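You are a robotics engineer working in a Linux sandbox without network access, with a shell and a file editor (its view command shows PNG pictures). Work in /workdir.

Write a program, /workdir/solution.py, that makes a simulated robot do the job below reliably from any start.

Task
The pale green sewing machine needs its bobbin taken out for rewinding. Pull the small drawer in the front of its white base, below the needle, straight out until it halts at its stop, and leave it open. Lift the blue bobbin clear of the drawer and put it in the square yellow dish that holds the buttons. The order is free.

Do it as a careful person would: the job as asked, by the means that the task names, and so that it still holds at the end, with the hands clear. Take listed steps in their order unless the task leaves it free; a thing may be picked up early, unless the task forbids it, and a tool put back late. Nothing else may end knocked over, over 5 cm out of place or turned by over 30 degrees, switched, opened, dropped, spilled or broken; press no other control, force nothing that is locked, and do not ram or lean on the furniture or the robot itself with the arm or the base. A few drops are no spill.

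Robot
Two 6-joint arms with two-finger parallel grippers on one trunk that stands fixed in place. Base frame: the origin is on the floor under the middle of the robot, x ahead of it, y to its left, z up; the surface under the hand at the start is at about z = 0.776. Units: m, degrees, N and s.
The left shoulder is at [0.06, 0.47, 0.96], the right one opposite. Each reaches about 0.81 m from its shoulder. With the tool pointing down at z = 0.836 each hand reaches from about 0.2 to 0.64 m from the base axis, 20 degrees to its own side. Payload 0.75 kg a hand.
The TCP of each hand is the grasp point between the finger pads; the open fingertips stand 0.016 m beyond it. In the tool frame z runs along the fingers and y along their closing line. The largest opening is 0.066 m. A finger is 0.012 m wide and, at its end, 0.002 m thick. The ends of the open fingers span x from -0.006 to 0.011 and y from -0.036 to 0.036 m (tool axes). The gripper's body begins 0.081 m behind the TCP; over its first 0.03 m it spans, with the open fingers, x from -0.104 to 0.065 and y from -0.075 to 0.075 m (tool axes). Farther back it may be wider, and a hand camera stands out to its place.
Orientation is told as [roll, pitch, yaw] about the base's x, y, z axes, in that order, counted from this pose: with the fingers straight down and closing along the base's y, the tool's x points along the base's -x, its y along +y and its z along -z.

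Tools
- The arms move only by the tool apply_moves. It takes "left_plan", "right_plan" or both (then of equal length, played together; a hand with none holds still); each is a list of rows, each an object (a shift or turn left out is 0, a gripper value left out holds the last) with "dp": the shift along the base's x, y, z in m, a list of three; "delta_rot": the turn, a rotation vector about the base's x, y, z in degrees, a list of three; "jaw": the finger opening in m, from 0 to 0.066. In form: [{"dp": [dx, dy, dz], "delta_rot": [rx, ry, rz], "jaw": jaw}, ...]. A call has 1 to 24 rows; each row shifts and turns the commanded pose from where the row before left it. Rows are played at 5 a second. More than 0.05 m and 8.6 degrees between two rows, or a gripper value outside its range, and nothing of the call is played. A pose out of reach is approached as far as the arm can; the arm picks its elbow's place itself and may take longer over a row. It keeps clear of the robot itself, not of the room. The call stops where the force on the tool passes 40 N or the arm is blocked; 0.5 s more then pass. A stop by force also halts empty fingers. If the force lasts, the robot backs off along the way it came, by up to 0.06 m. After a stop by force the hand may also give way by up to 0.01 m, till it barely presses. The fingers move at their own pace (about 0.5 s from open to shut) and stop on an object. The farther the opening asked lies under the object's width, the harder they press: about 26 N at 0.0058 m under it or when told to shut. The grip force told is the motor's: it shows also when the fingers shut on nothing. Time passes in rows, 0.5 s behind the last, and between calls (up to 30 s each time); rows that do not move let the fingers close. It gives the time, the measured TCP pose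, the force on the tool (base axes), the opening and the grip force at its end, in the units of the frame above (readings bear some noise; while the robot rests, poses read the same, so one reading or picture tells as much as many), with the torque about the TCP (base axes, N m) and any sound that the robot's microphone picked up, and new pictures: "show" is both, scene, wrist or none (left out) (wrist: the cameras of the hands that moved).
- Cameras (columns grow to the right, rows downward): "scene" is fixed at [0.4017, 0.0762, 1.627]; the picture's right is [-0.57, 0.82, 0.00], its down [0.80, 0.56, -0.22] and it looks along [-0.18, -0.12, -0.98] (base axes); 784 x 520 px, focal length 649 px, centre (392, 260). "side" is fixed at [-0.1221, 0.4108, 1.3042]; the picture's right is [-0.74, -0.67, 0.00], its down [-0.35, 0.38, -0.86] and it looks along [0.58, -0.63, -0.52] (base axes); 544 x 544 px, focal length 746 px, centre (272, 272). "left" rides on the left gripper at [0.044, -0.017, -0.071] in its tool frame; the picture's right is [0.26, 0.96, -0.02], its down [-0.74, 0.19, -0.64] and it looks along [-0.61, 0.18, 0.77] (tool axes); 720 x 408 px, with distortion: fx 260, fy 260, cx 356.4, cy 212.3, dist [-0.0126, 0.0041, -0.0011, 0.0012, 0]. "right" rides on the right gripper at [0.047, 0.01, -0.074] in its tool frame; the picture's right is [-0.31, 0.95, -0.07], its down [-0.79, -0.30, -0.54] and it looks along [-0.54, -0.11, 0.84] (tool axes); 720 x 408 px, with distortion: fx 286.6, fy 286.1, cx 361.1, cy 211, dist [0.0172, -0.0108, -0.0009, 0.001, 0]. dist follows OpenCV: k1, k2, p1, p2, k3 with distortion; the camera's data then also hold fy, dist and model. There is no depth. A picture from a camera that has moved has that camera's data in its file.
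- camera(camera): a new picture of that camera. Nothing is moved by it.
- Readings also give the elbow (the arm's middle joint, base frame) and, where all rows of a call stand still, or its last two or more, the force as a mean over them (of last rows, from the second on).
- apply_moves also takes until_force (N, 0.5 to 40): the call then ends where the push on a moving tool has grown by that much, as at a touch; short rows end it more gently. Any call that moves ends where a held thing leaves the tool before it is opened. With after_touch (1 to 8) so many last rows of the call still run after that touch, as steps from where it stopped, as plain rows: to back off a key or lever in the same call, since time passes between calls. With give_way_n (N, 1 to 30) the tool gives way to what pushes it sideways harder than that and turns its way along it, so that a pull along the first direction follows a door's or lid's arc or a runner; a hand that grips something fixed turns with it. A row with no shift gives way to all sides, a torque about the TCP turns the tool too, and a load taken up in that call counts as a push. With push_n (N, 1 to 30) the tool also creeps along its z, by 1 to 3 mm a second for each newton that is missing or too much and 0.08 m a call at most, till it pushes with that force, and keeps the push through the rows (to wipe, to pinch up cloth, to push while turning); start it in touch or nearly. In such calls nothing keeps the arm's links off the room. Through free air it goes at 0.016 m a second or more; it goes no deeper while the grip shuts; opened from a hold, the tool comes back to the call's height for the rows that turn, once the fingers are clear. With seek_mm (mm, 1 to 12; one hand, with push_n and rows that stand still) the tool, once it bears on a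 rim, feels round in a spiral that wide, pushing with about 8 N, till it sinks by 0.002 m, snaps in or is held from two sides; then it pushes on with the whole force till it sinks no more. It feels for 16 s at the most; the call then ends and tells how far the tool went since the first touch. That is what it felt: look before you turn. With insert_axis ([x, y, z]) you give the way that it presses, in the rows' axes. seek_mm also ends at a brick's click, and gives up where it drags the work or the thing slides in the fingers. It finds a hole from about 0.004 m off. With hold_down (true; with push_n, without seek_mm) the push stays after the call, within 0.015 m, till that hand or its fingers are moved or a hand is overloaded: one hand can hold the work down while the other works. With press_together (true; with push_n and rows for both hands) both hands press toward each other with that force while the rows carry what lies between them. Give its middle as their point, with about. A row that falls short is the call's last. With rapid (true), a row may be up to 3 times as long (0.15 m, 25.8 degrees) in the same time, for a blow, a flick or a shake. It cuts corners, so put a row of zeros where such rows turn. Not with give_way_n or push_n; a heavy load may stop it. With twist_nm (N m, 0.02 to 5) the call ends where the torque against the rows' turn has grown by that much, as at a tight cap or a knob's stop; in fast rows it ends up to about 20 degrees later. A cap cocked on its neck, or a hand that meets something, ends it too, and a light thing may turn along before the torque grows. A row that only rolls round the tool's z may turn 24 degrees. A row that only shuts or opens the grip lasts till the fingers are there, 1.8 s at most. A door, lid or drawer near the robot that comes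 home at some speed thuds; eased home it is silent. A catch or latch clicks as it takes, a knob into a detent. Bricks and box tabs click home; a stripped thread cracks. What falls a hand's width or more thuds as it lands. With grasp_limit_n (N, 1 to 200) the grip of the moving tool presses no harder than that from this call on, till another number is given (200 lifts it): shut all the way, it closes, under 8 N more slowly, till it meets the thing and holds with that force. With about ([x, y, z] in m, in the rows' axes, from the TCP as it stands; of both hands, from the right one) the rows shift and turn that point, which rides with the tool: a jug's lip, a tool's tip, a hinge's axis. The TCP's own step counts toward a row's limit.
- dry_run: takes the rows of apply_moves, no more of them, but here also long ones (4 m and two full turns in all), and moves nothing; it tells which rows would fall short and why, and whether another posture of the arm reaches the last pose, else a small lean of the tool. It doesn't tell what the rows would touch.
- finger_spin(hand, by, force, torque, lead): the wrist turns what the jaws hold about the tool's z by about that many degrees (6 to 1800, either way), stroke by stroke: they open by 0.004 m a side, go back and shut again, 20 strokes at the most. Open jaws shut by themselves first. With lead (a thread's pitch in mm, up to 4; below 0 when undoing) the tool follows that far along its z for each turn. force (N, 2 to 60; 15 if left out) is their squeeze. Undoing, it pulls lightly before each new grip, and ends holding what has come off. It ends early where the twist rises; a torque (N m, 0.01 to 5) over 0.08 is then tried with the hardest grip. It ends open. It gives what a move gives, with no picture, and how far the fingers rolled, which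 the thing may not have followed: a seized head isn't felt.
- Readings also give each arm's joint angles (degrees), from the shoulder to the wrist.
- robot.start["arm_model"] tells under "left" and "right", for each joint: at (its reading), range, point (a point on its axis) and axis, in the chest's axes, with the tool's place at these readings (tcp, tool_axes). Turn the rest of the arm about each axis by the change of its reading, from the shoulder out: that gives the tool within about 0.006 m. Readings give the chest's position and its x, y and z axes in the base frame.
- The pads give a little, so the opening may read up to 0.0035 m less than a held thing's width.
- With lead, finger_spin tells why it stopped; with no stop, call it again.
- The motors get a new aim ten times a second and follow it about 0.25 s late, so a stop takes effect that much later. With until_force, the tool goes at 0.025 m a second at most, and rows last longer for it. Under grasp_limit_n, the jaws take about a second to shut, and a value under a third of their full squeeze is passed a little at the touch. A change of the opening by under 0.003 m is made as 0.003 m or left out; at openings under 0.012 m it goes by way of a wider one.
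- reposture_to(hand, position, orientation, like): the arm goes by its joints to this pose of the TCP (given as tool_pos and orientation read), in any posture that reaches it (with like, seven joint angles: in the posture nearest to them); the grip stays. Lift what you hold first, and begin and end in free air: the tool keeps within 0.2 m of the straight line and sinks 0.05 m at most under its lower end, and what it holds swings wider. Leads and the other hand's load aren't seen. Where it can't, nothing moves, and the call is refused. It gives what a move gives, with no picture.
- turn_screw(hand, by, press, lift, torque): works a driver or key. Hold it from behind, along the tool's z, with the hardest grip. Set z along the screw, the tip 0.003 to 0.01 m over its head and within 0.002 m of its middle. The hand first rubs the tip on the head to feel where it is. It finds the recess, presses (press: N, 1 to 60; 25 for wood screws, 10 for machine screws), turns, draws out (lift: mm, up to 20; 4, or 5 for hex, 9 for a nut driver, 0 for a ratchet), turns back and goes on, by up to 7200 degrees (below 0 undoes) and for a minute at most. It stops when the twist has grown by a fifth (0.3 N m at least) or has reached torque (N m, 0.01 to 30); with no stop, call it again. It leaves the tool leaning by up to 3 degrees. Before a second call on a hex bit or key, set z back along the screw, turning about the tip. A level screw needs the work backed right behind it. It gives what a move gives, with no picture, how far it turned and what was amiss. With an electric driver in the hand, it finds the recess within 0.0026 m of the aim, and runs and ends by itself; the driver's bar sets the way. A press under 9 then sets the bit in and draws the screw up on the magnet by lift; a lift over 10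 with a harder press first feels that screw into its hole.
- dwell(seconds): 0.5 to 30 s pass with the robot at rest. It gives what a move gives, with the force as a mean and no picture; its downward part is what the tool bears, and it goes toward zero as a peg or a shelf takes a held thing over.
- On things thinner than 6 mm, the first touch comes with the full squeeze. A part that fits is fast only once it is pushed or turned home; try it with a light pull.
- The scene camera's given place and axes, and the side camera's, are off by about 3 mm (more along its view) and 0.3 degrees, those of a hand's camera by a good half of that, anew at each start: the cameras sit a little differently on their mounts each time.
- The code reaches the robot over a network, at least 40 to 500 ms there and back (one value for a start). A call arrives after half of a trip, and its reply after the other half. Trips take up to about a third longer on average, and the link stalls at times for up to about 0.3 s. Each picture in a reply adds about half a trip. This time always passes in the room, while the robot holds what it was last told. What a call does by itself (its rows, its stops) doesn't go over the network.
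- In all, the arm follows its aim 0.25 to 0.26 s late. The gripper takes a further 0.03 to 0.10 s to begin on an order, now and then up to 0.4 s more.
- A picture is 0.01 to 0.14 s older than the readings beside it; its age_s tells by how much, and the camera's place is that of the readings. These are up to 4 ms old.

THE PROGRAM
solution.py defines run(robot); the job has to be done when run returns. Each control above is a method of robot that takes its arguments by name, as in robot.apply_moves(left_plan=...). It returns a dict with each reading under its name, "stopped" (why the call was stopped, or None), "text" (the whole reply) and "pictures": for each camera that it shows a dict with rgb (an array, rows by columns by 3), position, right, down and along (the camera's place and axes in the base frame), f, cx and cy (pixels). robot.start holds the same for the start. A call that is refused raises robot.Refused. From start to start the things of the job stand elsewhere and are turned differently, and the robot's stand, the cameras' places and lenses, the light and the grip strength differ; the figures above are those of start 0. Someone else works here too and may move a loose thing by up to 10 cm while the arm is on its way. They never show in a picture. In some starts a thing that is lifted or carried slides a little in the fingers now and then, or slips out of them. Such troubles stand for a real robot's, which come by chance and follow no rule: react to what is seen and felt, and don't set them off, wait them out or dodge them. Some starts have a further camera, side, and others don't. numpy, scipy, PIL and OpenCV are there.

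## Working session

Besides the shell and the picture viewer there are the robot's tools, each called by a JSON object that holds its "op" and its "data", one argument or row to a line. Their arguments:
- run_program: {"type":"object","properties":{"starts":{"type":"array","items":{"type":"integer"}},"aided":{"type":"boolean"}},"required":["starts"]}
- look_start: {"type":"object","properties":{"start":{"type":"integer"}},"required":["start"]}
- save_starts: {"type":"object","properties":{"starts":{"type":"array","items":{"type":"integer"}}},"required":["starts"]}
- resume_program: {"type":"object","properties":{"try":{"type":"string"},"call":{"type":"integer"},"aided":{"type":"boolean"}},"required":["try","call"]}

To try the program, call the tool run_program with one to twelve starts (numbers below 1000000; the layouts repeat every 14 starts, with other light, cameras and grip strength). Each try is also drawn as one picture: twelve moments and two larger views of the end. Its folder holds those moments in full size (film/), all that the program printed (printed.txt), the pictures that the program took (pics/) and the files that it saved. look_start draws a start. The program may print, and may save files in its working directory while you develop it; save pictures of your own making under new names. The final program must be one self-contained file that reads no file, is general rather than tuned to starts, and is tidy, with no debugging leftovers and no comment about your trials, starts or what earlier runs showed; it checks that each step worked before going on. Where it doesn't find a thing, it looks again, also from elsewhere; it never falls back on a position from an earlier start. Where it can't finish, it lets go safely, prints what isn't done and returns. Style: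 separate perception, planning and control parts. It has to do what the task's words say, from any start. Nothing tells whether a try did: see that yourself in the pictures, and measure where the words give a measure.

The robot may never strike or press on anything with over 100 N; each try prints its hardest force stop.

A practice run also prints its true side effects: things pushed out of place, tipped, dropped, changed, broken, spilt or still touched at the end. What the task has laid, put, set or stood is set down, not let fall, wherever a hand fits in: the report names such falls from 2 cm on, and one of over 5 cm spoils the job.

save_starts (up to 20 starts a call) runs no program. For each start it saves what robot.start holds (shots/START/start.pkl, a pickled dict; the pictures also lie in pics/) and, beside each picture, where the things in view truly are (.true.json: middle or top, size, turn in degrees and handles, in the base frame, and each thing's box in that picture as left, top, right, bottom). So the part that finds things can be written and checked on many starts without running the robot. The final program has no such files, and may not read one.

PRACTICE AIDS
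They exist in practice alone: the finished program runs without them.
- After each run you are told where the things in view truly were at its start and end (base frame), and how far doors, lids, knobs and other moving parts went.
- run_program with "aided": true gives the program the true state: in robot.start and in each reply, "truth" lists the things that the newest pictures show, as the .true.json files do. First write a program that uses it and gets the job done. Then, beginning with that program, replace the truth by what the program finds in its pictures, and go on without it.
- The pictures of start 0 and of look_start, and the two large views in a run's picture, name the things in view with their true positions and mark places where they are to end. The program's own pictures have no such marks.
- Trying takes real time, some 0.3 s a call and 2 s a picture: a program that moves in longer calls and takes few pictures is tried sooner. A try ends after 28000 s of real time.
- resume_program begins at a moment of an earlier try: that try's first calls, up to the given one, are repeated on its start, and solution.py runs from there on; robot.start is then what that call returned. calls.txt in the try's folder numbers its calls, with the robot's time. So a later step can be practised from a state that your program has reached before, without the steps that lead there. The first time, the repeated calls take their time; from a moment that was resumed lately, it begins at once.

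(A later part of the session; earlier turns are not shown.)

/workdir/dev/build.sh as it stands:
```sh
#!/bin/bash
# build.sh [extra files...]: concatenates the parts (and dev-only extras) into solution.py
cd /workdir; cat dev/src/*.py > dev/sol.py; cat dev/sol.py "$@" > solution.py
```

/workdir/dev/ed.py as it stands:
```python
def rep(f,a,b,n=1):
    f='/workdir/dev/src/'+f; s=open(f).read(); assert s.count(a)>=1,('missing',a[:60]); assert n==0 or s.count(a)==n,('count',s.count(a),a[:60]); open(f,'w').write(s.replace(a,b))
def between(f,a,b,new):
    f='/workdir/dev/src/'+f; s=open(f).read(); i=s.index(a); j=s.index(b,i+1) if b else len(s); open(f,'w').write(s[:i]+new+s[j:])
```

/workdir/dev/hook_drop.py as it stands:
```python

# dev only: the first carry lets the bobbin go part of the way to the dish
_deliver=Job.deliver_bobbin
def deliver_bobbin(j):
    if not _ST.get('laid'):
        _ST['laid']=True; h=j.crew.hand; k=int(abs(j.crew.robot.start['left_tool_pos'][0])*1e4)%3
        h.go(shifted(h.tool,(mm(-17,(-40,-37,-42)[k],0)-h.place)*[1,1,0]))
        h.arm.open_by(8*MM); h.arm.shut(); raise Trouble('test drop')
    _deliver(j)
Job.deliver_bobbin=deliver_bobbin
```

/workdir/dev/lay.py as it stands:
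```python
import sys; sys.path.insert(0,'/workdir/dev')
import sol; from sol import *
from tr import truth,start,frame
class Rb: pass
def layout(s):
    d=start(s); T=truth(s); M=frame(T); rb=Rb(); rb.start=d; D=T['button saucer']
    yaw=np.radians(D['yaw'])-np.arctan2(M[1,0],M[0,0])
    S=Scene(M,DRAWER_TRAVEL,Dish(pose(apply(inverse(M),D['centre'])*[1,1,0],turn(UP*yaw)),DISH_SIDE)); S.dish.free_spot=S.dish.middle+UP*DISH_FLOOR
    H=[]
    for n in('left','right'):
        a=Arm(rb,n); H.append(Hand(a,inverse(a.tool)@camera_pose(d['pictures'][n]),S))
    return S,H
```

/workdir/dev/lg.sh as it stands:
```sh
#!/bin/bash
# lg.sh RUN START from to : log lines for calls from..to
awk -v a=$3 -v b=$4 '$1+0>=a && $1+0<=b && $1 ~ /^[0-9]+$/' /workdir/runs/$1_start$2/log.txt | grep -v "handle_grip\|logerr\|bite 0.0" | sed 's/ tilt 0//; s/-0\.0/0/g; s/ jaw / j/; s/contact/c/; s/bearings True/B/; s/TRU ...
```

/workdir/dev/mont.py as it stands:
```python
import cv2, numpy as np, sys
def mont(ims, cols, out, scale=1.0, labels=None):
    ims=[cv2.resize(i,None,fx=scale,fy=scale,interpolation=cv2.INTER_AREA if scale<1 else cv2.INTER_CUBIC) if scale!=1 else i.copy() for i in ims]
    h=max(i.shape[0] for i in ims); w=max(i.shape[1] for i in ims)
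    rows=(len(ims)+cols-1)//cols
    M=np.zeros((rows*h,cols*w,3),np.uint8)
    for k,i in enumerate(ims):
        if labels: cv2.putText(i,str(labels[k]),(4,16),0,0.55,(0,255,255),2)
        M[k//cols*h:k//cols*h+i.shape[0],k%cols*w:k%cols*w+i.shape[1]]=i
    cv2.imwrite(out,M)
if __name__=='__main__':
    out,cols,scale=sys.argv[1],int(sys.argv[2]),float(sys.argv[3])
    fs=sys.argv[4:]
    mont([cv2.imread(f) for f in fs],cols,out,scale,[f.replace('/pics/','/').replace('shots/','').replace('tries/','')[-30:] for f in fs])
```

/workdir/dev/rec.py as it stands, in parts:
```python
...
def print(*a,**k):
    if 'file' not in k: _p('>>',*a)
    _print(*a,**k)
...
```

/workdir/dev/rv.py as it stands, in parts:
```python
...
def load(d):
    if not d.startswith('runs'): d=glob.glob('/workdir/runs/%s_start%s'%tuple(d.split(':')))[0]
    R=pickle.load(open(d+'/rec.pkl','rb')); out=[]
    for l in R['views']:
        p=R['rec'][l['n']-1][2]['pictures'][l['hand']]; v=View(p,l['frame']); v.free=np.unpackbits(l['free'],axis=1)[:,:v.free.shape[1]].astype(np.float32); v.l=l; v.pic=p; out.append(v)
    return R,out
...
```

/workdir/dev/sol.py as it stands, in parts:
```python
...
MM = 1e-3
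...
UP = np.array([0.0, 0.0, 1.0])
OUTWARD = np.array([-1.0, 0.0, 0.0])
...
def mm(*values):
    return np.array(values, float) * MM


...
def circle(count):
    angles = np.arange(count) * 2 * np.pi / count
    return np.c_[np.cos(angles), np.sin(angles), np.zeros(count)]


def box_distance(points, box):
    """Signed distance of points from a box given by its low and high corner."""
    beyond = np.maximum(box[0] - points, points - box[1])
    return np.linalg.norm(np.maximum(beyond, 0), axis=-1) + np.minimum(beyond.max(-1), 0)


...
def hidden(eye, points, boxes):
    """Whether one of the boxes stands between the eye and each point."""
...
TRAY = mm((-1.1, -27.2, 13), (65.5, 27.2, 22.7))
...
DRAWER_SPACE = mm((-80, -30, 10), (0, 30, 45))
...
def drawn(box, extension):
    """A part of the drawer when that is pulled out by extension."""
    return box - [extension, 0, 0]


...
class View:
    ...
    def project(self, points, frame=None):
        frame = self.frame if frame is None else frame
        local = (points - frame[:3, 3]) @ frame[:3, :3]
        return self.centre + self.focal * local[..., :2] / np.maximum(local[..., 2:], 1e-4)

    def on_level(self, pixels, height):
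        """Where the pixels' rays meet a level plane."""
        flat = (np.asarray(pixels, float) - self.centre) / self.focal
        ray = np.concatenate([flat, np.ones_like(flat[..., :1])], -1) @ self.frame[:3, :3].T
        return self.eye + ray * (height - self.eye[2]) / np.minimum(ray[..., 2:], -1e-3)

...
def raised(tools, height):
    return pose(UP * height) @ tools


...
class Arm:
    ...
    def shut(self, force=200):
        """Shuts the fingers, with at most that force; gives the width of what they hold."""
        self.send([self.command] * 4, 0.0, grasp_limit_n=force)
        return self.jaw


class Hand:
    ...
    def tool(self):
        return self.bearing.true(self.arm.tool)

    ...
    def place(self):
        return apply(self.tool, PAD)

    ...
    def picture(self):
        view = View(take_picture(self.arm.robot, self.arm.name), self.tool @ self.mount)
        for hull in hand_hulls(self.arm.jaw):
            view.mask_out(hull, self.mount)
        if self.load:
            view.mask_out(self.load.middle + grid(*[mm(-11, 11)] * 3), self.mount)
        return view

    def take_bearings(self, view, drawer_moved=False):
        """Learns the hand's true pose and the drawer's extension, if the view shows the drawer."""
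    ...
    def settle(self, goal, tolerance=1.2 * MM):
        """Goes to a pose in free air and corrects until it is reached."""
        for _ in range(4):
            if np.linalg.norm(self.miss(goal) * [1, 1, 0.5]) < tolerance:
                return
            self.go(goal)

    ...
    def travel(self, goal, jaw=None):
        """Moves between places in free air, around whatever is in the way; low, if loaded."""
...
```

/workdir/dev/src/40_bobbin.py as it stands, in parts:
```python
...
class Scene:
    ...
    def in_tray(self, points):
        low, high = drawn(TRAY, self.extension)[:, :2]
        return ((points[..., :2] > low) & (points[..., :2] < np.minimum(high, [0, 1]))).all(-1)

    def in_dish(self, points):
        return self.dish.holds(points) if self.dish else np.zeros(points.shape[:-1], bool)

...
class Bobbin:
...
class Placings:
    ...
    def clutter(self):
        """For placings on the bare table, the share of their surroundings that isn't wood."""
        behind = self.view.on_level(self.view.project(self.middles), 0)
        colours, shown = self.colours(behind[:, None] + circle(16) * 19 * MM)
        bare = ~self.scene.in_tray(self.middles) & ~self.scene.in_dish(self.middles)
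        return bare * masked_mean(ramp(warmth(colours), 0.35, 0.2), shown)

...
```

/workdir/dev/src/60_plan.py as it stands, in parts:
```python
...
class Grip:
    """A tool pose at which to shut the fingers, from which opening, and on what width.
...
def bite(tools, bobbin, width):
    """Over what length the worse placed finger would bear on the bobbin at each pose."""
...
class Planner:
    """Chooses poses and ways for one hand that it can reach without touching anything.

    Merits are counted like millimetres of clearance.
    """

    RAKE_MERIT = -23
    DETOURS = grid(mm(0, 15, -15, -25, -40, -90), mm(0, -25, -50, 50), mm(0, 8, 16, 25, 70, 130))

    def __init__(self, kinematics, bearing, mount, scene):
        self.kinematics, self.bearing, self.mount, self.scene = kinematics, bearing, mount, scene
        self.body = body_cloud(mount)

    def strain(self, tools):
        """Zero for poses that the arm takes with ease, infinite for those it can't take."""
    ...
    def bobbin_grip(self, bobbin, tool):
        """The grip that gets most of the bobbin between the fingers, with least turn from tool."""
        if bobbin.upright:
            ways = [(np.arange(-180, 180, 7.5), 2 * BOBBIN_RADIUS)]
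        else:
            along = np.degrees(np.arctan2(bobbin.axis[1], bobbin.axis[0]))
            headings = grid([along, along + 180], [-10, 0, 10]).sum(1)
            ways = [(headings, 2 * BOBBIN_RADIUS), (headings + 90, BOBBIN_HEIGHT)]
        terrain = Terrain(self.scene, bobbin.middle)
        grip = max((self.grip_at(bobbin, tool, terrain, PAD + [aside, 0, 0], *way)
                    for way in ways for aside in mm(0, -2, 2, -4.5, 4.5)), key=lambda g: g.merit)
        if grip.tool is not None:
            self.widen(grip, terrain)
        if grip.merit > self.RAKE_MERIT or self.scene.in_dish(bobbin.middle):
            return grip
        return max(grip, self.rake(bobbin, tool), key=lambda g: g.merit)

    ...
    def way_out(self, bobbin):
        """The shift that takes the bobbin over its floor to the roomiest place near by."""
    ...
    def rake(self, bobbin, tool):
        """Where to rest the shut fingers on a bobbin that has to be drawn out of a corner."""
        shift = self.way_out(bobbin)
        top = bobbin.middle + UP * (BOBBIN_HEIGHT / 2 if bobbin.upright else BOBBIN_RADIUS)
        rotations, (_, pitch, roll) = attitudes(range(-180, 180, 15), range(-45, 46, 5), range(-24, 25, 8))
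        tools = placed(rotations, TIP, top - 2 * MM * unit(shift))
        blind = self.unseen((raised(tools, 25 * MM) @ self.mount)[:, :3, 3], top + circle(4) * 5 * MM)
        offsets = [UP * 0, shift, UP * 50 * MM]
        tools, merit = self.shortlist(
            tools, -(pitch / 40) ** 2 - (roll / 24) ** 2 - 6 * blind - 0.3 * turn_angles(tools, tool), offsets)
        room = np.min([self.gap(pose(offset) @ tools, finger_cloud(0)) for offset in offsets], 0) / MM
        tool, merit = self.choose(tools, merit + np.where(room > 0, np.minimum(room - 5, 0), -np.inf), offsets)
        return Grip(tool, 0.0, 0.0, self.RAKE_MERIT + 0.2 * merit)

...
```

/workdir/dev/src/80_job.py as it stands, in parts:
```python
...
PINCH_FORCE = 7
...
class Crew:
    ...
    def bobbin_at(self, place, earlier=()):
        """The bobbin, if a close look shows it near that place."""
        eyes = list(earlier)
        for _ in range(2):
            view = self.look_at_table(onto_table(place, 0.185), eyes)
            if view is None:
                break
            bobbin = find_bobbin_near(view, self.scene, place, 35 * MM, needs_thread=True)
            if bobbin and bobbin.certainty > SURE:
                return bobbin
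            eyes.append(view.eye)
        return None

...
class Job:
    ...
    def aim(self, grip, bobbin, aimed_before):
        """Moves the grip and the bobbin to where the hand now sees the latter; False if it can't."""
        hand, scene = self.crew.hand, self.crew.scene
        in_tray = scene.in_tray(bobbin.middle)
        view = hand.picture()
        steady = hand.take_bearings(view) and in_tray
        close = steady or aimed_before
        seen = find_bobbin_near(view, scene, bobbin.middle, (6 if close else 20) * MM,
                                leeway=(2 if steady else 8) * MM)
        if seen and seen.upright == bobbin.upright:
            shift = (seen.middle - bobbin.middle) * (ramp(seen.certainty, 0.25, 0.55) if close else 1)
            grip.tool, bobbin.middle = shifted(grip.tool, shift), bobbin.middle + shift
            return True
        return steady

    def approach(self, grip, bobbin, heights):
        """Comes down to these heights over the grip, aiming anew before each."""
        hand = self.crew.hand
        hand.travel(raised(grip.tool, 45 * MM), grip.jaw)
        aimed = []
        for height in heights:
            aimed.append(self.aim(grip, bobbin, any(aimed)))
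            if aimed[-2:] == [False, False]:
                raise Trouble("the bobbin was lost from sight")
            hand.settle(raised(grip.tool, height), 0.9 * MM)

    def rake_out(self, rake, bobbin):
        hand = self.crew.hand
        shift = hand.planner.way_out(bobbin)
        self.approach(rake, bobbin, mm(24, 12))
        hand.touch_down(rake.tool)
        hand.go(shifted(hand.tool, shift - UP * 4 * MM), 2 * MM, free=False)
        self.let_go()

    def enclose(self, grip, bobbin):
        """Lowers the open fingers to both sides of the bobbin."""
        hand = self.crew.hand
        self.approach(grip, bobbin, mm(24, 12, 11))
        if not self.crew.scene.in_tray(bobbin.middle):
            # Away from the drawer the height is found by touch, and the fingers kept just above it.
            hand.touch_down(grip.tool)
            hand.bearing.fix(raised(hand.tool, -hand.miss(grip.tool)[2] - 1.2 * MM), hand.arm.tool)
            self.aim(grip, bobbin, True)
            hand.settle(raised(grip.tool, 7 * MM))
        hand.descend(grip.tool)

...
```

View /workdir/dev/a.png

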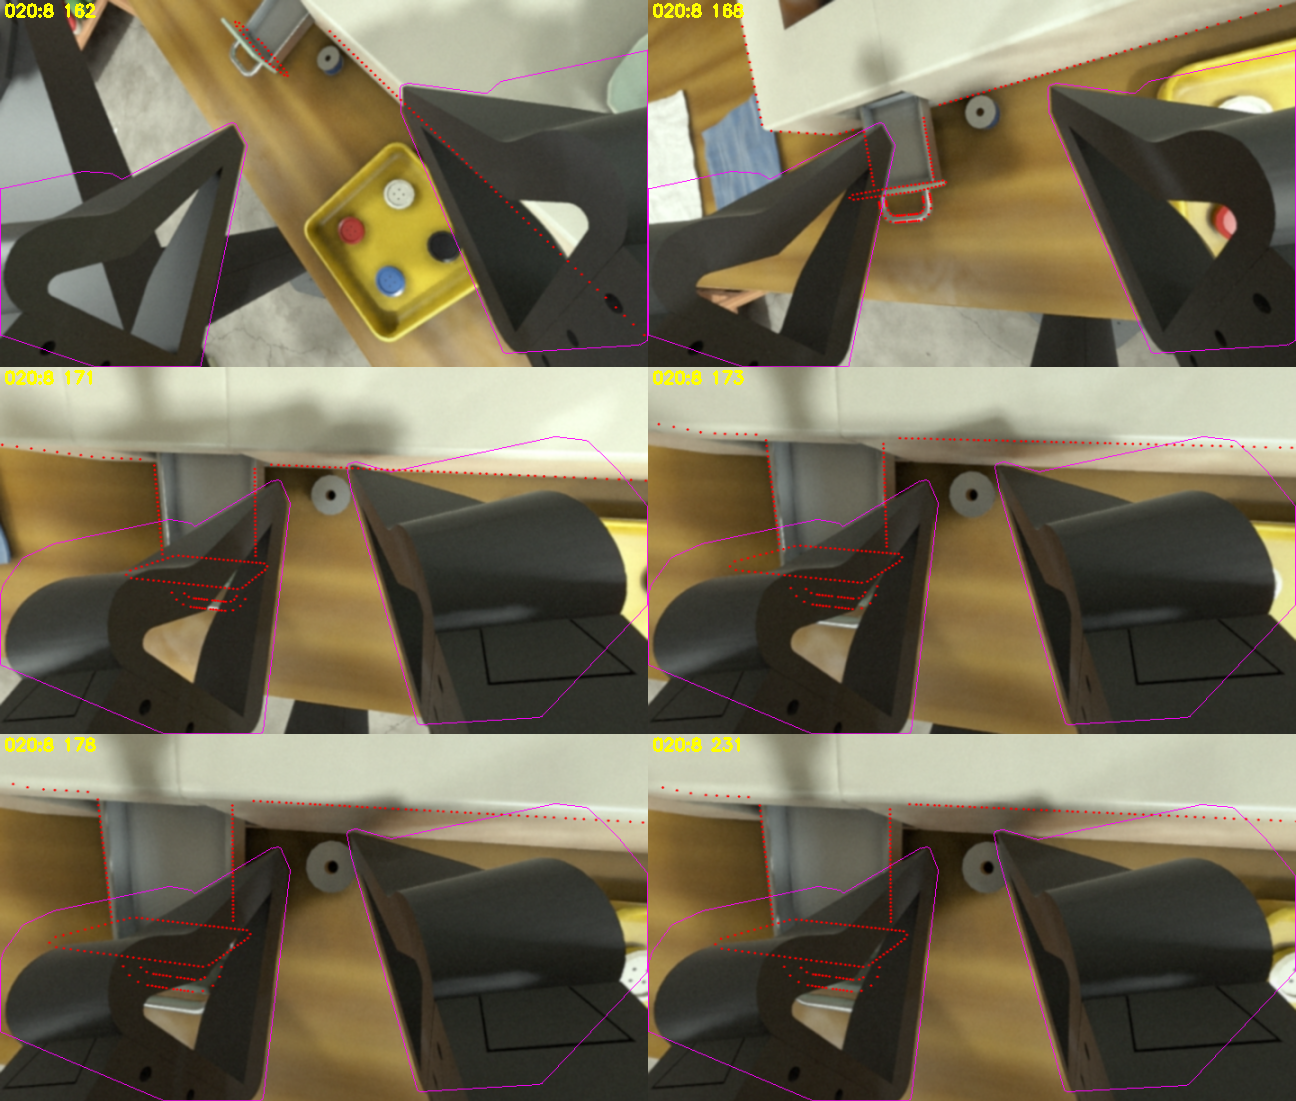

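```bash
cd /workdir/dev && cat > tmp.py <<'E'
from rv import *
R,V=load('020:8')
for n in list(range(169,182))+list(range(226,252)):
    name,k,r=R['rec'][n-1]
    if name!='camera': print(n,name,r['right_tool_pos'],r['right_ft_force'],r['right_moment'],r['right_joint angles'])
print(R['M'][:3,3], np.degrees(np.arctan2(R['M'][1,0],R['M'][0,0])))
E
python tmp.py; ./lg.sh 020 8 231 256 | grep -v "dish\|picture\| B q"; cat src/50_kin.py
```

```text
169 apply_moves [0.4605, 0.0088, 0.8405] [-14.5, -19.8, 1.1] [0.29, -0.2, 0.13] [55.6, 48.3, 0.0, 61.0, -23.2, 50.0, -128.0]
170 apply_moves [0.4758, 0.0095, 0.8321] [-14.6, -20.4, 1.0] [0.29, -0.21, 0.11] [54.4, 51.3, 0.0, 56.9, -22.4, 50.6, -130.0]
172 apply_moves [0.4755, 0.0086, 0.8125] [-1.4, 0.9, 5.0] [-0.36, 0.07, -0.13] [54.4, 52.8, 0.0, 57.9, -23.3, 48.3, -129.0]
174 apply_moves [0.4775, 0.0128, 0.7975] [-22.2, -22.4, 4.5] [-0.1, 0.0, -0.14] [54.4, 55.3, 0.0, 56.1, -23.4, 47.7, -129.7]
175 apply_moves [0.4772, 0.0152, 0.7988] [-2.7, 5.7, -5.4] [-0.12, 0.3, -0.2] [54.5, 55.3, 0.0, 55.8, -23.3, 47.6, -130.0]
176 apply_moves [0.4772, 0.0141, 0.7991] [7.9, 19.5, -6.9] [0.27, 0.0, 0.05] [54.5, 55.3, 0.0, 55.8, -23.5, 47.9, -129.5]
177 apply_moves [0.4771, 0.014, 0.799] [3.6, 13.2, -5.9] [-0.03, -0.03, -0.02] [54.5, 55.3, 0.0, 55.8, -23.4, 48.0, -130.0]
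179 apply_moves [0.4773, 0.0144, 0.8002] [-4.1, -8.2, -0.5] [0.16, 0.01, 0.02] [54.6, 55.3, 0.0, 55.6, -23.4, 48.2, -130.0]
180 apply_moves [0.4762, 0.0149, 0.7998] [-5.7, -8.1, -0.2] [0.06, -0.11, 0.01] [54.6, 55.3, 0.0, 55.6, -23.1, 48.2, -130.0]
181 apply_moves [0.4762, 0.0152, 0.8501] [2.9, 3.4, -8.5] [0.27, -0.26, 0.13] [54.7, 51.4, 0.0, 53.1, -21.3, 54.4, -133.0]
227 apply_moves [0.4778, 0.0103, 0.7945] [-19.5, -21.1, 4.7] [-0.06, 0.0, -0.05] [54.2, 55.1, 0.0, 57.0, -23.4, 46.9, -129.4]
228 apply_moves [0.4777, 0.0109, 0.7951] [-11.8, -10.7, 4.7] [-0.33, 0.13, -0.1] [54.3, 55.3, 0.0, 56.4, -23.2, 47.5, -129.4]
229 apply_moves [0.4777, 0.0131, 0.7967] [-12.5, -10.4, -4.7] [0.33, -0.19, 0.12] [54.3, 55.3, 0.0, 56.1, -23.1, 47.4, -128.9]
230 apply_moves [0.477, 0.0167, 0.8] [1.9, 13.0, -2.9] [-0.28, 0.34, -0.27] [54.5, 55.3, 0.0, 55.5, -22.6, 47.5, -129.8]
232 apply_moves [0.476, 0.0087, 0.7979] [16.0, 24.0, -6.9] [-0.33, 0.22, -0.1] [54.3, 54.2, 0.0, 58.3, -24.0, 46.6, -128.5]
233 apply_moves [0.4755, 0.0084, 0.7977] [12.5, 16.5, -7.5] [-0.01, 0.12, -0.05] [54.4, 54.0, 0.0, 58.6, -24.2, 46.5, -128.2]
234 apply_moves [0.4747, 0.0082, 0.7908] [-14.6, -20.2, 3.3] [0.26, -0.19, 0.16] [54.4, 54.7, 0.0, 58.5, -24.1, 46.1, -128.3]
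235 apply_moves [0.4746, 0.0082, 0.7881] [-14.1, -19.1, 4.6] [0.0, -0.05, 0.09] [54.4, 55.1, 0.0, 58.4, -24.1, 46.1, -128.3]
236 apply_moves [0.4745, 0.0081, 0.7868] [-8.1, -11.2, 6.4] [-0.29, 0.23, -0.13] [54.4, 55.2, 0.0, 58.4, -24.1, 46.1, -128.2]
237 apply_moves [0.4744, 0.0081, 0.7855] [-9.9, -13.3, 7.4] [-0.34, 0.25, -0.14] [54.4, 55.3, 0.0, 58.4, -24.2, 45.9, -128.1]
238 apply_moves [0.4746, 0.0083, 0.7854] [-13.5, -16.6, 9.2] [-0.29, 0.26, -0.12] [54.4, 55.3, 0.0, 58.4, -24.3, 45.8, -128.0]
239 apply_moves [0.4751, 0.0095, 0.7857] [-9.6, -12.3, 9.7] [-0.27, 0.25, -0.1] [54.4, 55.4, 0.0, 58.3, -24.5, 45.4, -127.8]
240 apply_moves [0.4752, 0.0098, 0.7857] [0.3, 2.4, -1.7] [0.03, -0.03, 0.02] [54.4, 55.4, 0.0, 58.2, -24.3, 45.4, -128.2]
242 apply_moves [0.4751, 0.0056, 0.794] [0.3, -1.7, -8.3] [0.29, -0.19, 0.16] [54.4, 54.3, 0.0, 58.7, -24.7, 46.8, -127.8]
243 apply_moves [0.4747, 0.0059, 0.7941] [3.9, 3.4, -6.2] [-0.09, 0.01, -0.04] [54.5, 54.3, 0.0, 58.7, -24.7, 46.8, -127.9]
244 apply_moves [0.4746, 0.0075, 0.7943] [9.7, 14.5, -6.9] [-0.4, 0.09, -0.09] [54.5, 54.3, 0.0, 58.7, -24.3, 46.4, -127.9]
245 apply_moves [0.4757, 0.0078, 0.7906] [-4.0, -5.8, 4.2] [-0.03, -0.03, -0.01] [54.4, 54.7, 0.0, 58.8, -24.8, 45.7, -127.5]
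246 apply_moves [0.4756, 0.0062, 0.7859] [-11.7, -17.5, 3.1] [0.27, -0.21, 0.14] [54.4, 55.2, 0.0, 58.8, -25.1, 45.7, -127.3]
248 apply_moves [0.4755, 0.0061, 0.7863] [-5.3, -7.5, 4.7] [-0.29, 0.05, -0.03] [54.4, 55.2, 0.0, 58.7, -24.9, 46.0, -127.8]
249 apply_moves [0.4754, 0.0062, 0.7863] [-5.8, -8.3, 5.0] [-0.3, 0.07, -0.08] [54.4, 55.2, 0.0, 58.7, -24.9, 46.0, -127.8]
250 apply_moves [0.4756, 0.0071, 0.8005] [-0.6, -0.6, -9.0] [0.32, -0.19, 0.16] [54.4, 54.0, 0.0, 58.0, -24.0, 47.6, -129.0]
251 apply_moves [0.4758, 0.0078, 0.8269] [0.4, -0.5, -10.1] [0.27, -0.23, 0.11] [54.4, 51.7, 0.0, 57.2, -22.9, 50.4, -130.6]
[0.48908777 0.08208569 0.772     ] 3.9576886119488175
231 bobbin (-24.7 -64.1 5.8) up c0.69 T (-11.4 -33.4 44.0) tilt 1
232 go r (-24.7 -64.1 18.7) h-165 p-30 r0 miss (0.9 0.3 0.6) j28.0 
233 go r (-24.7 -64.1 18.7) h-165 p-30 r0 miss (0.3 0.0 0.4) j28.0 
234 go r (-24.7 -64.1 14.7) h-165 p-30 r0 miss (-0.5 -0.2 -2.5) j28.0 c
235 urge (0 0 -2.5) -> (-25.2 -64.3 9.5) (-14.1 -19.1 4.6)
236 urge (0 0 -2.5) -> (-25.3 -64.4 8.2) (-8.1 -11.2 6.4)
237 urge (0 0 -2.5) -> (-25.4 -64.4 6.9) (-9.9 -13.3 7.4)
238 urge (0 0 -2.5) -> (-25.2 -64.2 6.8) (-13.5 -16.6 9.2)
239 urge (0 0 -2.5) -> (-24.6 -62.9 7.2) (-9.6 -12.3 9.7)
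240 creep (-24.6 -62.6 7.1)
241 bobbin (-30.3 -64.1 5.8) up c0.93 T (-11.4 -33.4 44.0) tilt 1
242 go r (-30.3 -64.1 14.7) h-165 p-30 r0 miss (-0.3 -1.9 -0.7) j28.0 
243 go r (-30.3 -64.1 14.7) h-165 p-30 r0 miss (-0.7 -1.5 -0.6) j28.0 
244 go r (-30.3 -64.1 14.7) h-165 p-30 r0 miss (-0.8 0.1 -0.4) j28.0 
245 go r (-30.3 -64.1 11.2) h-165 p-30 r0 miss (0.4 0.4 -0.5) j28.0 c
246 creep (-30.1 -65.4 5.9)
246 descended (-30.3 -64.1 7.7) miss (0.2 -1.2 -1.8)
248 shut (7,) -> 20.0 6.3 (-30.2 -65.5 6.3)
248 bite 10.9
249 shut () -> 19.2 31.1 (-30.3 -65.4 6.3)
250 go r (-30.3 -65.4 20.3) h-165 p-30 r0 miss (0.2 0.9 0.2) j19.2 c
251 go r (-30.3 -65.4 46.3) h-165 p-30 r0 miss (0.5 1.6 0.6) j19.2 
251 == deliver_bobbin
252 go r (-76.2 -209.6 47.9) h-160 p-20 r0 miss (2.0 0.9 2.4) j19.2 


# --------------------------------------------------------------------------------------
# Planning
# --------------------------------------------------------------------------------------

class Kinematics:
    """One arm in the base frame: waist, shoulder, elbow and a wrist of three crossing axes."""

    JOINTS = [0, 1, 3, 4, 5, 6]

    def __init__(self, start, hand):
        model = start["arm_model"][hand]
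        chest = pose(start["chest position"], np.array(start["chest axes"], float).T)
        self.home = np.radians(model["at"])[self.JOINTS]
        self.limits = np.radians(model["range"])[self.JOINTS]
        self.pivots = apply(chest, np.array(model["point"])[self.JOINTS])
        self.axes = unit(np.array(model["axis"])[self.JOINTS] @ chest[:3, :3].T)
        axes = Rotation.from_matrix(np.array(model["tool_axes"]).T).as_matrix()
        self.tool = chest @ pose(model["tcp"], axes)
        self.shoulder, elbow, self.wrist = self.pivots[[1, 2, 4]]
        self.upper, self.lower = (np.linalg.norm(elbow - end) for end in (self.shoulder, self.wrist))
        self.wrist_in_tool = apply(inverse(self.tool), self.wrist)

    def links(self, joints):
        """How each link has moved from its home pose."""
        moves = [np.eye(4)]
        for axis, pivot, angle in zip(self.axes, self.pivots, joints - self.home):
            rotation = turn(axis * angle)
            moves.append(moves[-1] @ pose(pivot - rotation @ pivot, rotation))
        return moves[1:]

    def forward(self, joints):
        return self.links(joints)[-1] @ self.tool

    def skeleton(self, joints):
        """Where shoulder, elbow and wrist are."""
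        links = self.links(joints)
        return np.array([apply(links[i], self.pivots[i]) for i in (1, 2, 4)])

    def _triangle(self, wrist):
        """Heading, rise of the upper arm, angle inside the elbow, and share of the full reach."""
        arm = wrist - self.shoulder
        stretch = np.linalg.norm(arm, axis=-1) / (self.upper + self.lower)
        length = np.clip(stretch, 0.1, 0.9999) * (self.upper + self.lower)
        rise = np.arctan2(arm[..., 2], np.hypot(arm[..., 0], arm[..., 1])) + np.arccos(
            (self.upper ** 2 + length ** 2 - self.lower ** 2) / (2 * self.upper * length))
        bend = np.arccos((self.upper ** 2 + self.lower ** 2 - length ** 2)
                         / (2 * self.upper * self.lower))
        return np.stack([np.arctan2(arm[..., 1], arm[..., 0]), rise, bend], -1), stretch

    def solve(self, tools):
        """Joint angles for an array of tool poses, and the share of the full reach they take."""
        rotations = tools[:, :3, :3]
        angles, stretch = self._triangle(tools[:, :3, 3] + rotations @ self.wrist_in_tool)
        raising = np.cross(self.wrist - self.shoulder, UP)
        signs = np.sign([self.axes[0] @ UP, self.axes[1] @ raising, self.axes[2] @ raising])
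        change = (angles - self._triangle(self.wrist)[0]) * signs
        waist, shoulder, elbow = (Rotation.from_rotvec(change[:, i:i + 1] * self.axes[i])
                                  for i in range(3))
        roll, bend, spin = self.axes[3:]
        bent = turn(bend * self.home[4])
        basis = np.array([roll, bend, np.cross(roll, bend)])
        rest = (waist * shoulder * elbow).inv().as_matrix() @ rotations @ self.tool[:3, :3].T @ bent
        wrist = Rotation.from_matrix(basis @ rest @ basis.T).as_euler("XYX")
        wrist = wrist * [1, 1, np.sign(spin @ bent @ roll)] + self.home[3:] * [1, 0, 1]
        return np.c_[self.home[:3] + change, (wrist + np.pi) % (2 * np.pi) - np.pi], stretch

    def within_limits(self, joints, margin):
        return ((joints > self.limits[:, 0] + margin) & (joints < self.limits[:, 1] - margin)).all(-1)


class Bearing:
    """Relates a hand's pose as its motors read it to its true pose in the machine frame."""

    def __init__(self, kinematics, machine):
        self.machine = machine
        self.wrist = pose(kinematics.wrist_in_tool)
        self.error = np.zeros(6)

    def true(self, read):
        return inverse(self.machine) @ nudged(read @ self.wrist, self.error) @ inverse(self.wrist)

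    def read(self, true):
        """The readings that belong to one true pose or an array of them."""
        wrists = self.machine @ true @ self.wrist
        wrists[..., :3, 3] -= self.error[:3]
        wrists[..., :3, :3] = turn(-self.error[3:]) @ wrists[..., :3, :3]
        return wrists @ inverse(self.wrist)

    def fix(self, true, read):
        self.error = difference(self.machine @ true @ self.wrist, read @ self.wrist)


def attitudes(headings, pitches, rolls):
    """Tool rotations for all combinations of the angles, given in degrees, and the angles.

    At zero the fingers point down and close along y. A positive pitch swings them about
    their closing line, away from the camera; a roll tips the closing line itself.
    """
    angles = grid(headings, pitches, rolls).astype(float)
    rotations = Rotation.from_euler("ZXY", angles[:, [0, 2, 1]] * [1, 1, -1], degrees=True)
    return rotations.as_matrix() @ POINTING_DOWN, angles.T


def placed(rotations, tool_point, place):
    """Tool poses with these rotations that bring a point of the tool to a place."""
    tools = np.tile(np.eye(4), (len(rotations), 1, 1))
    tools[:, :3, :3] = rotations
    tools[:, :3, 3] = place - rotations @ tool_point
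    return tools


def raised(tools, height):
    return pose(UP * height) @ tools


def carried(tools, cloud):
    """Where a cloud of tool points lies for each of the tool poses."""
    return cloud @ tools[:, :3, :3].transpose(0, 2, 1) + tools[:, None, :3, 3]


def turn_angles(tools, tool):
    """How far each of the poses is turned against another."""
    trace = np.einsum("nij,ij->n", tools[:, :3, :3], tool[:3, :3])
    return np.arccos(np.clip((trace - 1) / 2, -1, 1))


def finger_ends(jaw):
    return np.vstack([finger_points(side, jaw, 0, *grid([0, 1], [0, 1]).T) for side in (-1, 1)])


def finger_cloud(jaw):
    rim = np.array([(0, 0), (1, 0), (0, 0.5), (1, 0.5), (0, 1), (0.33, 1), (0.67, 1), (1, 1)])
    back = np.r_[np.arange(0, 15, 1.5), np.arange(15, 50, 2.5), 55, 62][:, None] * MM
    return np.vstack([points.reshape(-1, 3) for side in (-1, 1) for points in
                      (finger_points(side, jaw, back, *rim.T), finger_knuckle(side, jaw))])


def body_cloud(mount):
    blocks = HAND_BLOCKS + [mount[:3, 3] + mm((-8, -12, -22), (22, 12, 8))]
    clouds = [grid(*(np.linspace(low, high, int((high - low) / 0.026) + 2) for low, high in block.T))
              for block in blocks]
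    return np.vstack([cloud[box_distance(cloud, block) > -1e-6]
                      for cloud, block in zip(clouds, blocks)])


def gap_to(boxes, tools, cloud):
    """For each tool pose, the least distance (up to 3 cm) from the tool's cloud to the boxes."""
    points = carried(tools, cloud).astype(np.float32)
    gap = np.full(len(tools), 30 * MM)
    low, high = points.min(1), points.max(1)
    for box in boxes:
        near = np.maximum(box[0] - high, low - box[1]).max(1) < gap
        if near.any():
            gap[near] = np.minimum(gap[near], box_distance(points[near], np.float32(box)).min(1))
    return gap
```

```bash
cd /workdir/dev && cat > tmp.py <<'E'
from ed import *
rep('80_job.py','''        in_tray = scene.in_tray(bobbin.middle)
        view = hand.picture()
        steady = hand.take_bearings(view) and in_tray
''','''        view = hand.picture()
        steady = scene.in_tray(bobbin.middle) and hand.take_bearings(view)
''')
rep('80_job.py','''        """Comes down to these heights over the grip, aiming anew before each."""
        hand = self.crew.hand
        hand.travel(raised(grip.tool, 45 * MM), grip.jaw)
        aimed = []
        for height in heights:
''','''        """Comes down by these heights over the grip, aiming anew between them."""
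        hand = self.crew.hand
        hand.travel(raised(grip.tool, heights[0]), grip.jaw)
        aimed = []
        for height in heights[1:]:
''')
rep('80_job.py','''        self.approach(rake, bobbin, mm(24, 12))
''','''        self.approach(rake, bobbin, mm(65, 56, 55))
        hand.arm.shut(PINCH_FORCE)
        hand.settle(raised(rake.tool, 15 * MM))
''')
rep('80_job.py','mm(24, 12, 11)','mm(45, 24, 12, 11)')
rep('80_job.py','''        """The bobbin, if a close look shows it near that place."""
        eyes = list(earlier)
''','''        """The bobbin, if a close look shows it near that place.

        Far from the drawer its thread has to show, since other bobbins may stand there.
        """
        eyes, far = list(earlier), box_distance(place, DRAWER_SPACE) > 80 * MM
''')
rep('80_job.py','35 * MM, needs_thread=True)','35 * MM, needs_thread=far)')
rep('40_bobbin.py','''        behind = self.view.on_level(self.view.project(self.middles), 0)
        colours, shown = self.colours(behind[:, None] + circle(16) * 19 * MM)
''','''        ring = self.view.on_level(self.view.project(self.middles), 0)[:, None] + circle(16) * 19 * MM
        colours, shown = self.colours(ring)
        shown &= ~hidden(self.view.eye, ring, [drawn(TRAY, self.scene.extension)])
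''')
rep('60_plan.py','offsets = [UP * 0, shift, UP * 50 * MM]','offsets = [UP * 0, shift, UP * 65 * MM]')
rep('60_plan.py','Grip(tool, 0.0, 0.0, self.RAKE_MERIT','Grip(tool, 30 * MM, 0.0, self.RAKE_MERIT')
rep('60_plan.py','''        if grip.merit > self.RAKE_MERIT or self.scene.in_dish(bobbin.middle):
''','''        if grip.merit > self.RAKE_MERIT or self.scene.in_dish(bobbin.middle):
''')
rep('60_plan.py','RAKE_MERIT = -23','RAKE_MERIT = -27')
E
python tmp.py && ./build.sh && cat > tmp.py <<'E'
from lay import *
import time
for s in (8,9,12,7):
    S,hands=layout(s); S.extension=.055
    for X,Y,ax in [(-10,-37,UP),(-16,-40,UP),(-22,-40,UP),(-23,-37,OUTWARD),(-12,-50,UP),(-12,-60,UP),(-30,-38,UP),(-11,-40,np.array([0,1.,0]))]:
        b=Bobbin(mm(X,Y,5.8 if ax[2] else 9.6),ax); o=[]
        for h in hands:
            g=h.planner.bobbin_grip(b,h.tool); o.append('%s %.0f b%.1f'%('rake' if not g.width else 'w%.0f'%(g.width*1000),g.merit,0 if g.tool is None or not g.width else bite(g.tool[None],b,g.width)[0]*1000))
        print(s,X,Y,ax,o,np.round(hands[0].planner.way_out(b)*1000))
E
python tmp.py
```

```text
8 -10 -37 [0. 0. 1.] ['rake -28 b0.0', 'rake -29 b0.0'] [-16. -16.   0.]
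8 -16 -40 [0. 0. 1.] ['rake -28 b0.0', 'rake -28 b0.0'] [ -8. -12.   0.]
8 -22 -40 [0. 0. 1.] ['rake -28 b0.0', 'rake -28 b0.0'] [ -4. -12.   0.]
8 -23 -37 [-1.  0.  0.] ['rake -28 b0.0', 'rake -28 b0.0'] [ -4. -16.   0.]
8 -12 -50 [0. 0. 1.] ['w19 -27 b5.5', 'w19 -20 b4.2'] [-12.  -4.   0.]
8 -12 -60 [0. 0. 1.] ['w19 -16 b9.1', 'w19 -13 b8.0'] [-12.   0.   0.]
8 -30 -38 [0. 0. 1.] ['rake -28 b0.0', 'w19 -24 b4.3'] [  0. -16.   0.]
8 -11 -40 [0. 1. 0.] ['rake -27 b0.0', 'rake -28 b0.0'] [-16. -12.   0.]
9 -10 -37 [0. 0. 1.] ['rake -28 b0.0', 'rake -29 b0.0'] [-16. -16.   0.]
9 -16 -40 [0. 0. 1.] ['rake -28 b0.0', 'rake -28 b0.0'] [ -8. -12.   0.]
9 -22 -40 [0. 0. 1.] ['rake -28 b0.0', 'rake -28 b0.0'] [ -4. -12.   0.]
9 -23 -37 [-1.  0.  0.] ['rake -28 b0.0', 'rake -27 b0.0'] [ -4. -16.   0.]
9 -12 -50 [0. 0. 1.] ['w19 -18 b6.4', 'w19 -19 b6.4'] [-12.  -4.   0.]
9 -12 -60 [0. 0. 1.] ['w19 -7 b8.2', 'w19 -8 b8.2'] [-12.   0.   0.]
9 -30 -38 [0. 0. 1.] ['rake -28 b0.0', 'w19 -22 b5.0'] [  0. -16.   0.]
9 -11 -40 [0. 1. 0.] ['rake -27 b0.0', 'rake -28 b0.0'] [-16. -12.   0.]
12 -10 -37 [0. 0. 1.] ['w19 -inf b0.0', 'rake -28 b0.0'] [-16. -16.   0.]
12 -16 -40 [0. 0. 1.] ['w19 -inf b0.0', 'rake -27 b0.0'] [ -8. -12.   0.]
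12 -22 -40 [0. 0. 1.] ['w19 -inf b0.0', 'rake -27 b0.0'] [ -4. -12.   0.]
12 -23 -37 [-1.  0.  0.] ['w19 -inf b0.0', 'rake -27 b0.0'] [ -4. -16.   0.]
12 -12 -50 [0. 0. 1.] ['w19 -inf b0.0', 'w19 -16 b6.4'] [-12.  -4.   0.]
12 -12 -60 [0. 0. 1.] ['w19 -inf b0.0', 'w19 -6 b8.2'] [-12.   0.   0.]
12 -30 -38 [0. 0. 1.] ['w19 -inf b0.0', 'w19 -26 b6.1'] [  0. -16.   0.]
12 -11 -40 [0. 1. 0.] ['w19 -inf b0.0', 'rake -27 b0.0'] [-16. -12.   0.]
7 -10 -37 [0. 0. 1.] ['rake -28 b0.0', 'rake -29 b0.0'] [-16. -16.   0.]
7 -16 -40 [0. 0. 1.] ['rake -28 b0.0', 'rake -28 b0.0'] [ -8. -12.   0.]
7 -22 -40 [0. 0. 1.] ['rake -28 b0.0', 'rake -28 b0.0'] [ -4. -12.   0.]
7 -23 -37 [-1.  0.  0.] ['rake -28 b0.0', 'rake -28 b0.0'] [ -4. -16.   0.]
7 -12 -50 [0. 0. 1.] ['rake -27 b0.0', 'w19 -19 b4.2'] [-12.  -4.   0.]
7 -12 -60 [0. 0. 1.] ['w19 -19 b9.1', 'w19 -9 b8.2'] [-12.   0.   0.]
7 -30 -38 [0. 0. 1.] ['rake -28 b0.0', 'w19 -23 b5.0'] [  0. -16.   0.]
7 -11 -40 [0. 1. 0.] ['rake -27 b0.0', 'rake -28 b0.0'] [-16. -12.   0.]
```

```bash
cd /workdir/dev && ./build.sh dev/rec.py dev/hook_drop.py 2>&1 | tail -2; cat build.sh; tail -3 ../solution.py
```

```text
#!/bin/bash
# build.sh [extra files...]: concatenates the parts (and dev-only extras) into solution.py
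cd /workdir; cat dev/src/*.py > dev/sol.py; cat dev/sol.py "$@" > solution.py
        h.arm.open_by(8*MM); h.arm.shut(); raise Trouble('test drop')
    _deliver(j)
Job.deliver_bobbin=deliver_bobbin
```

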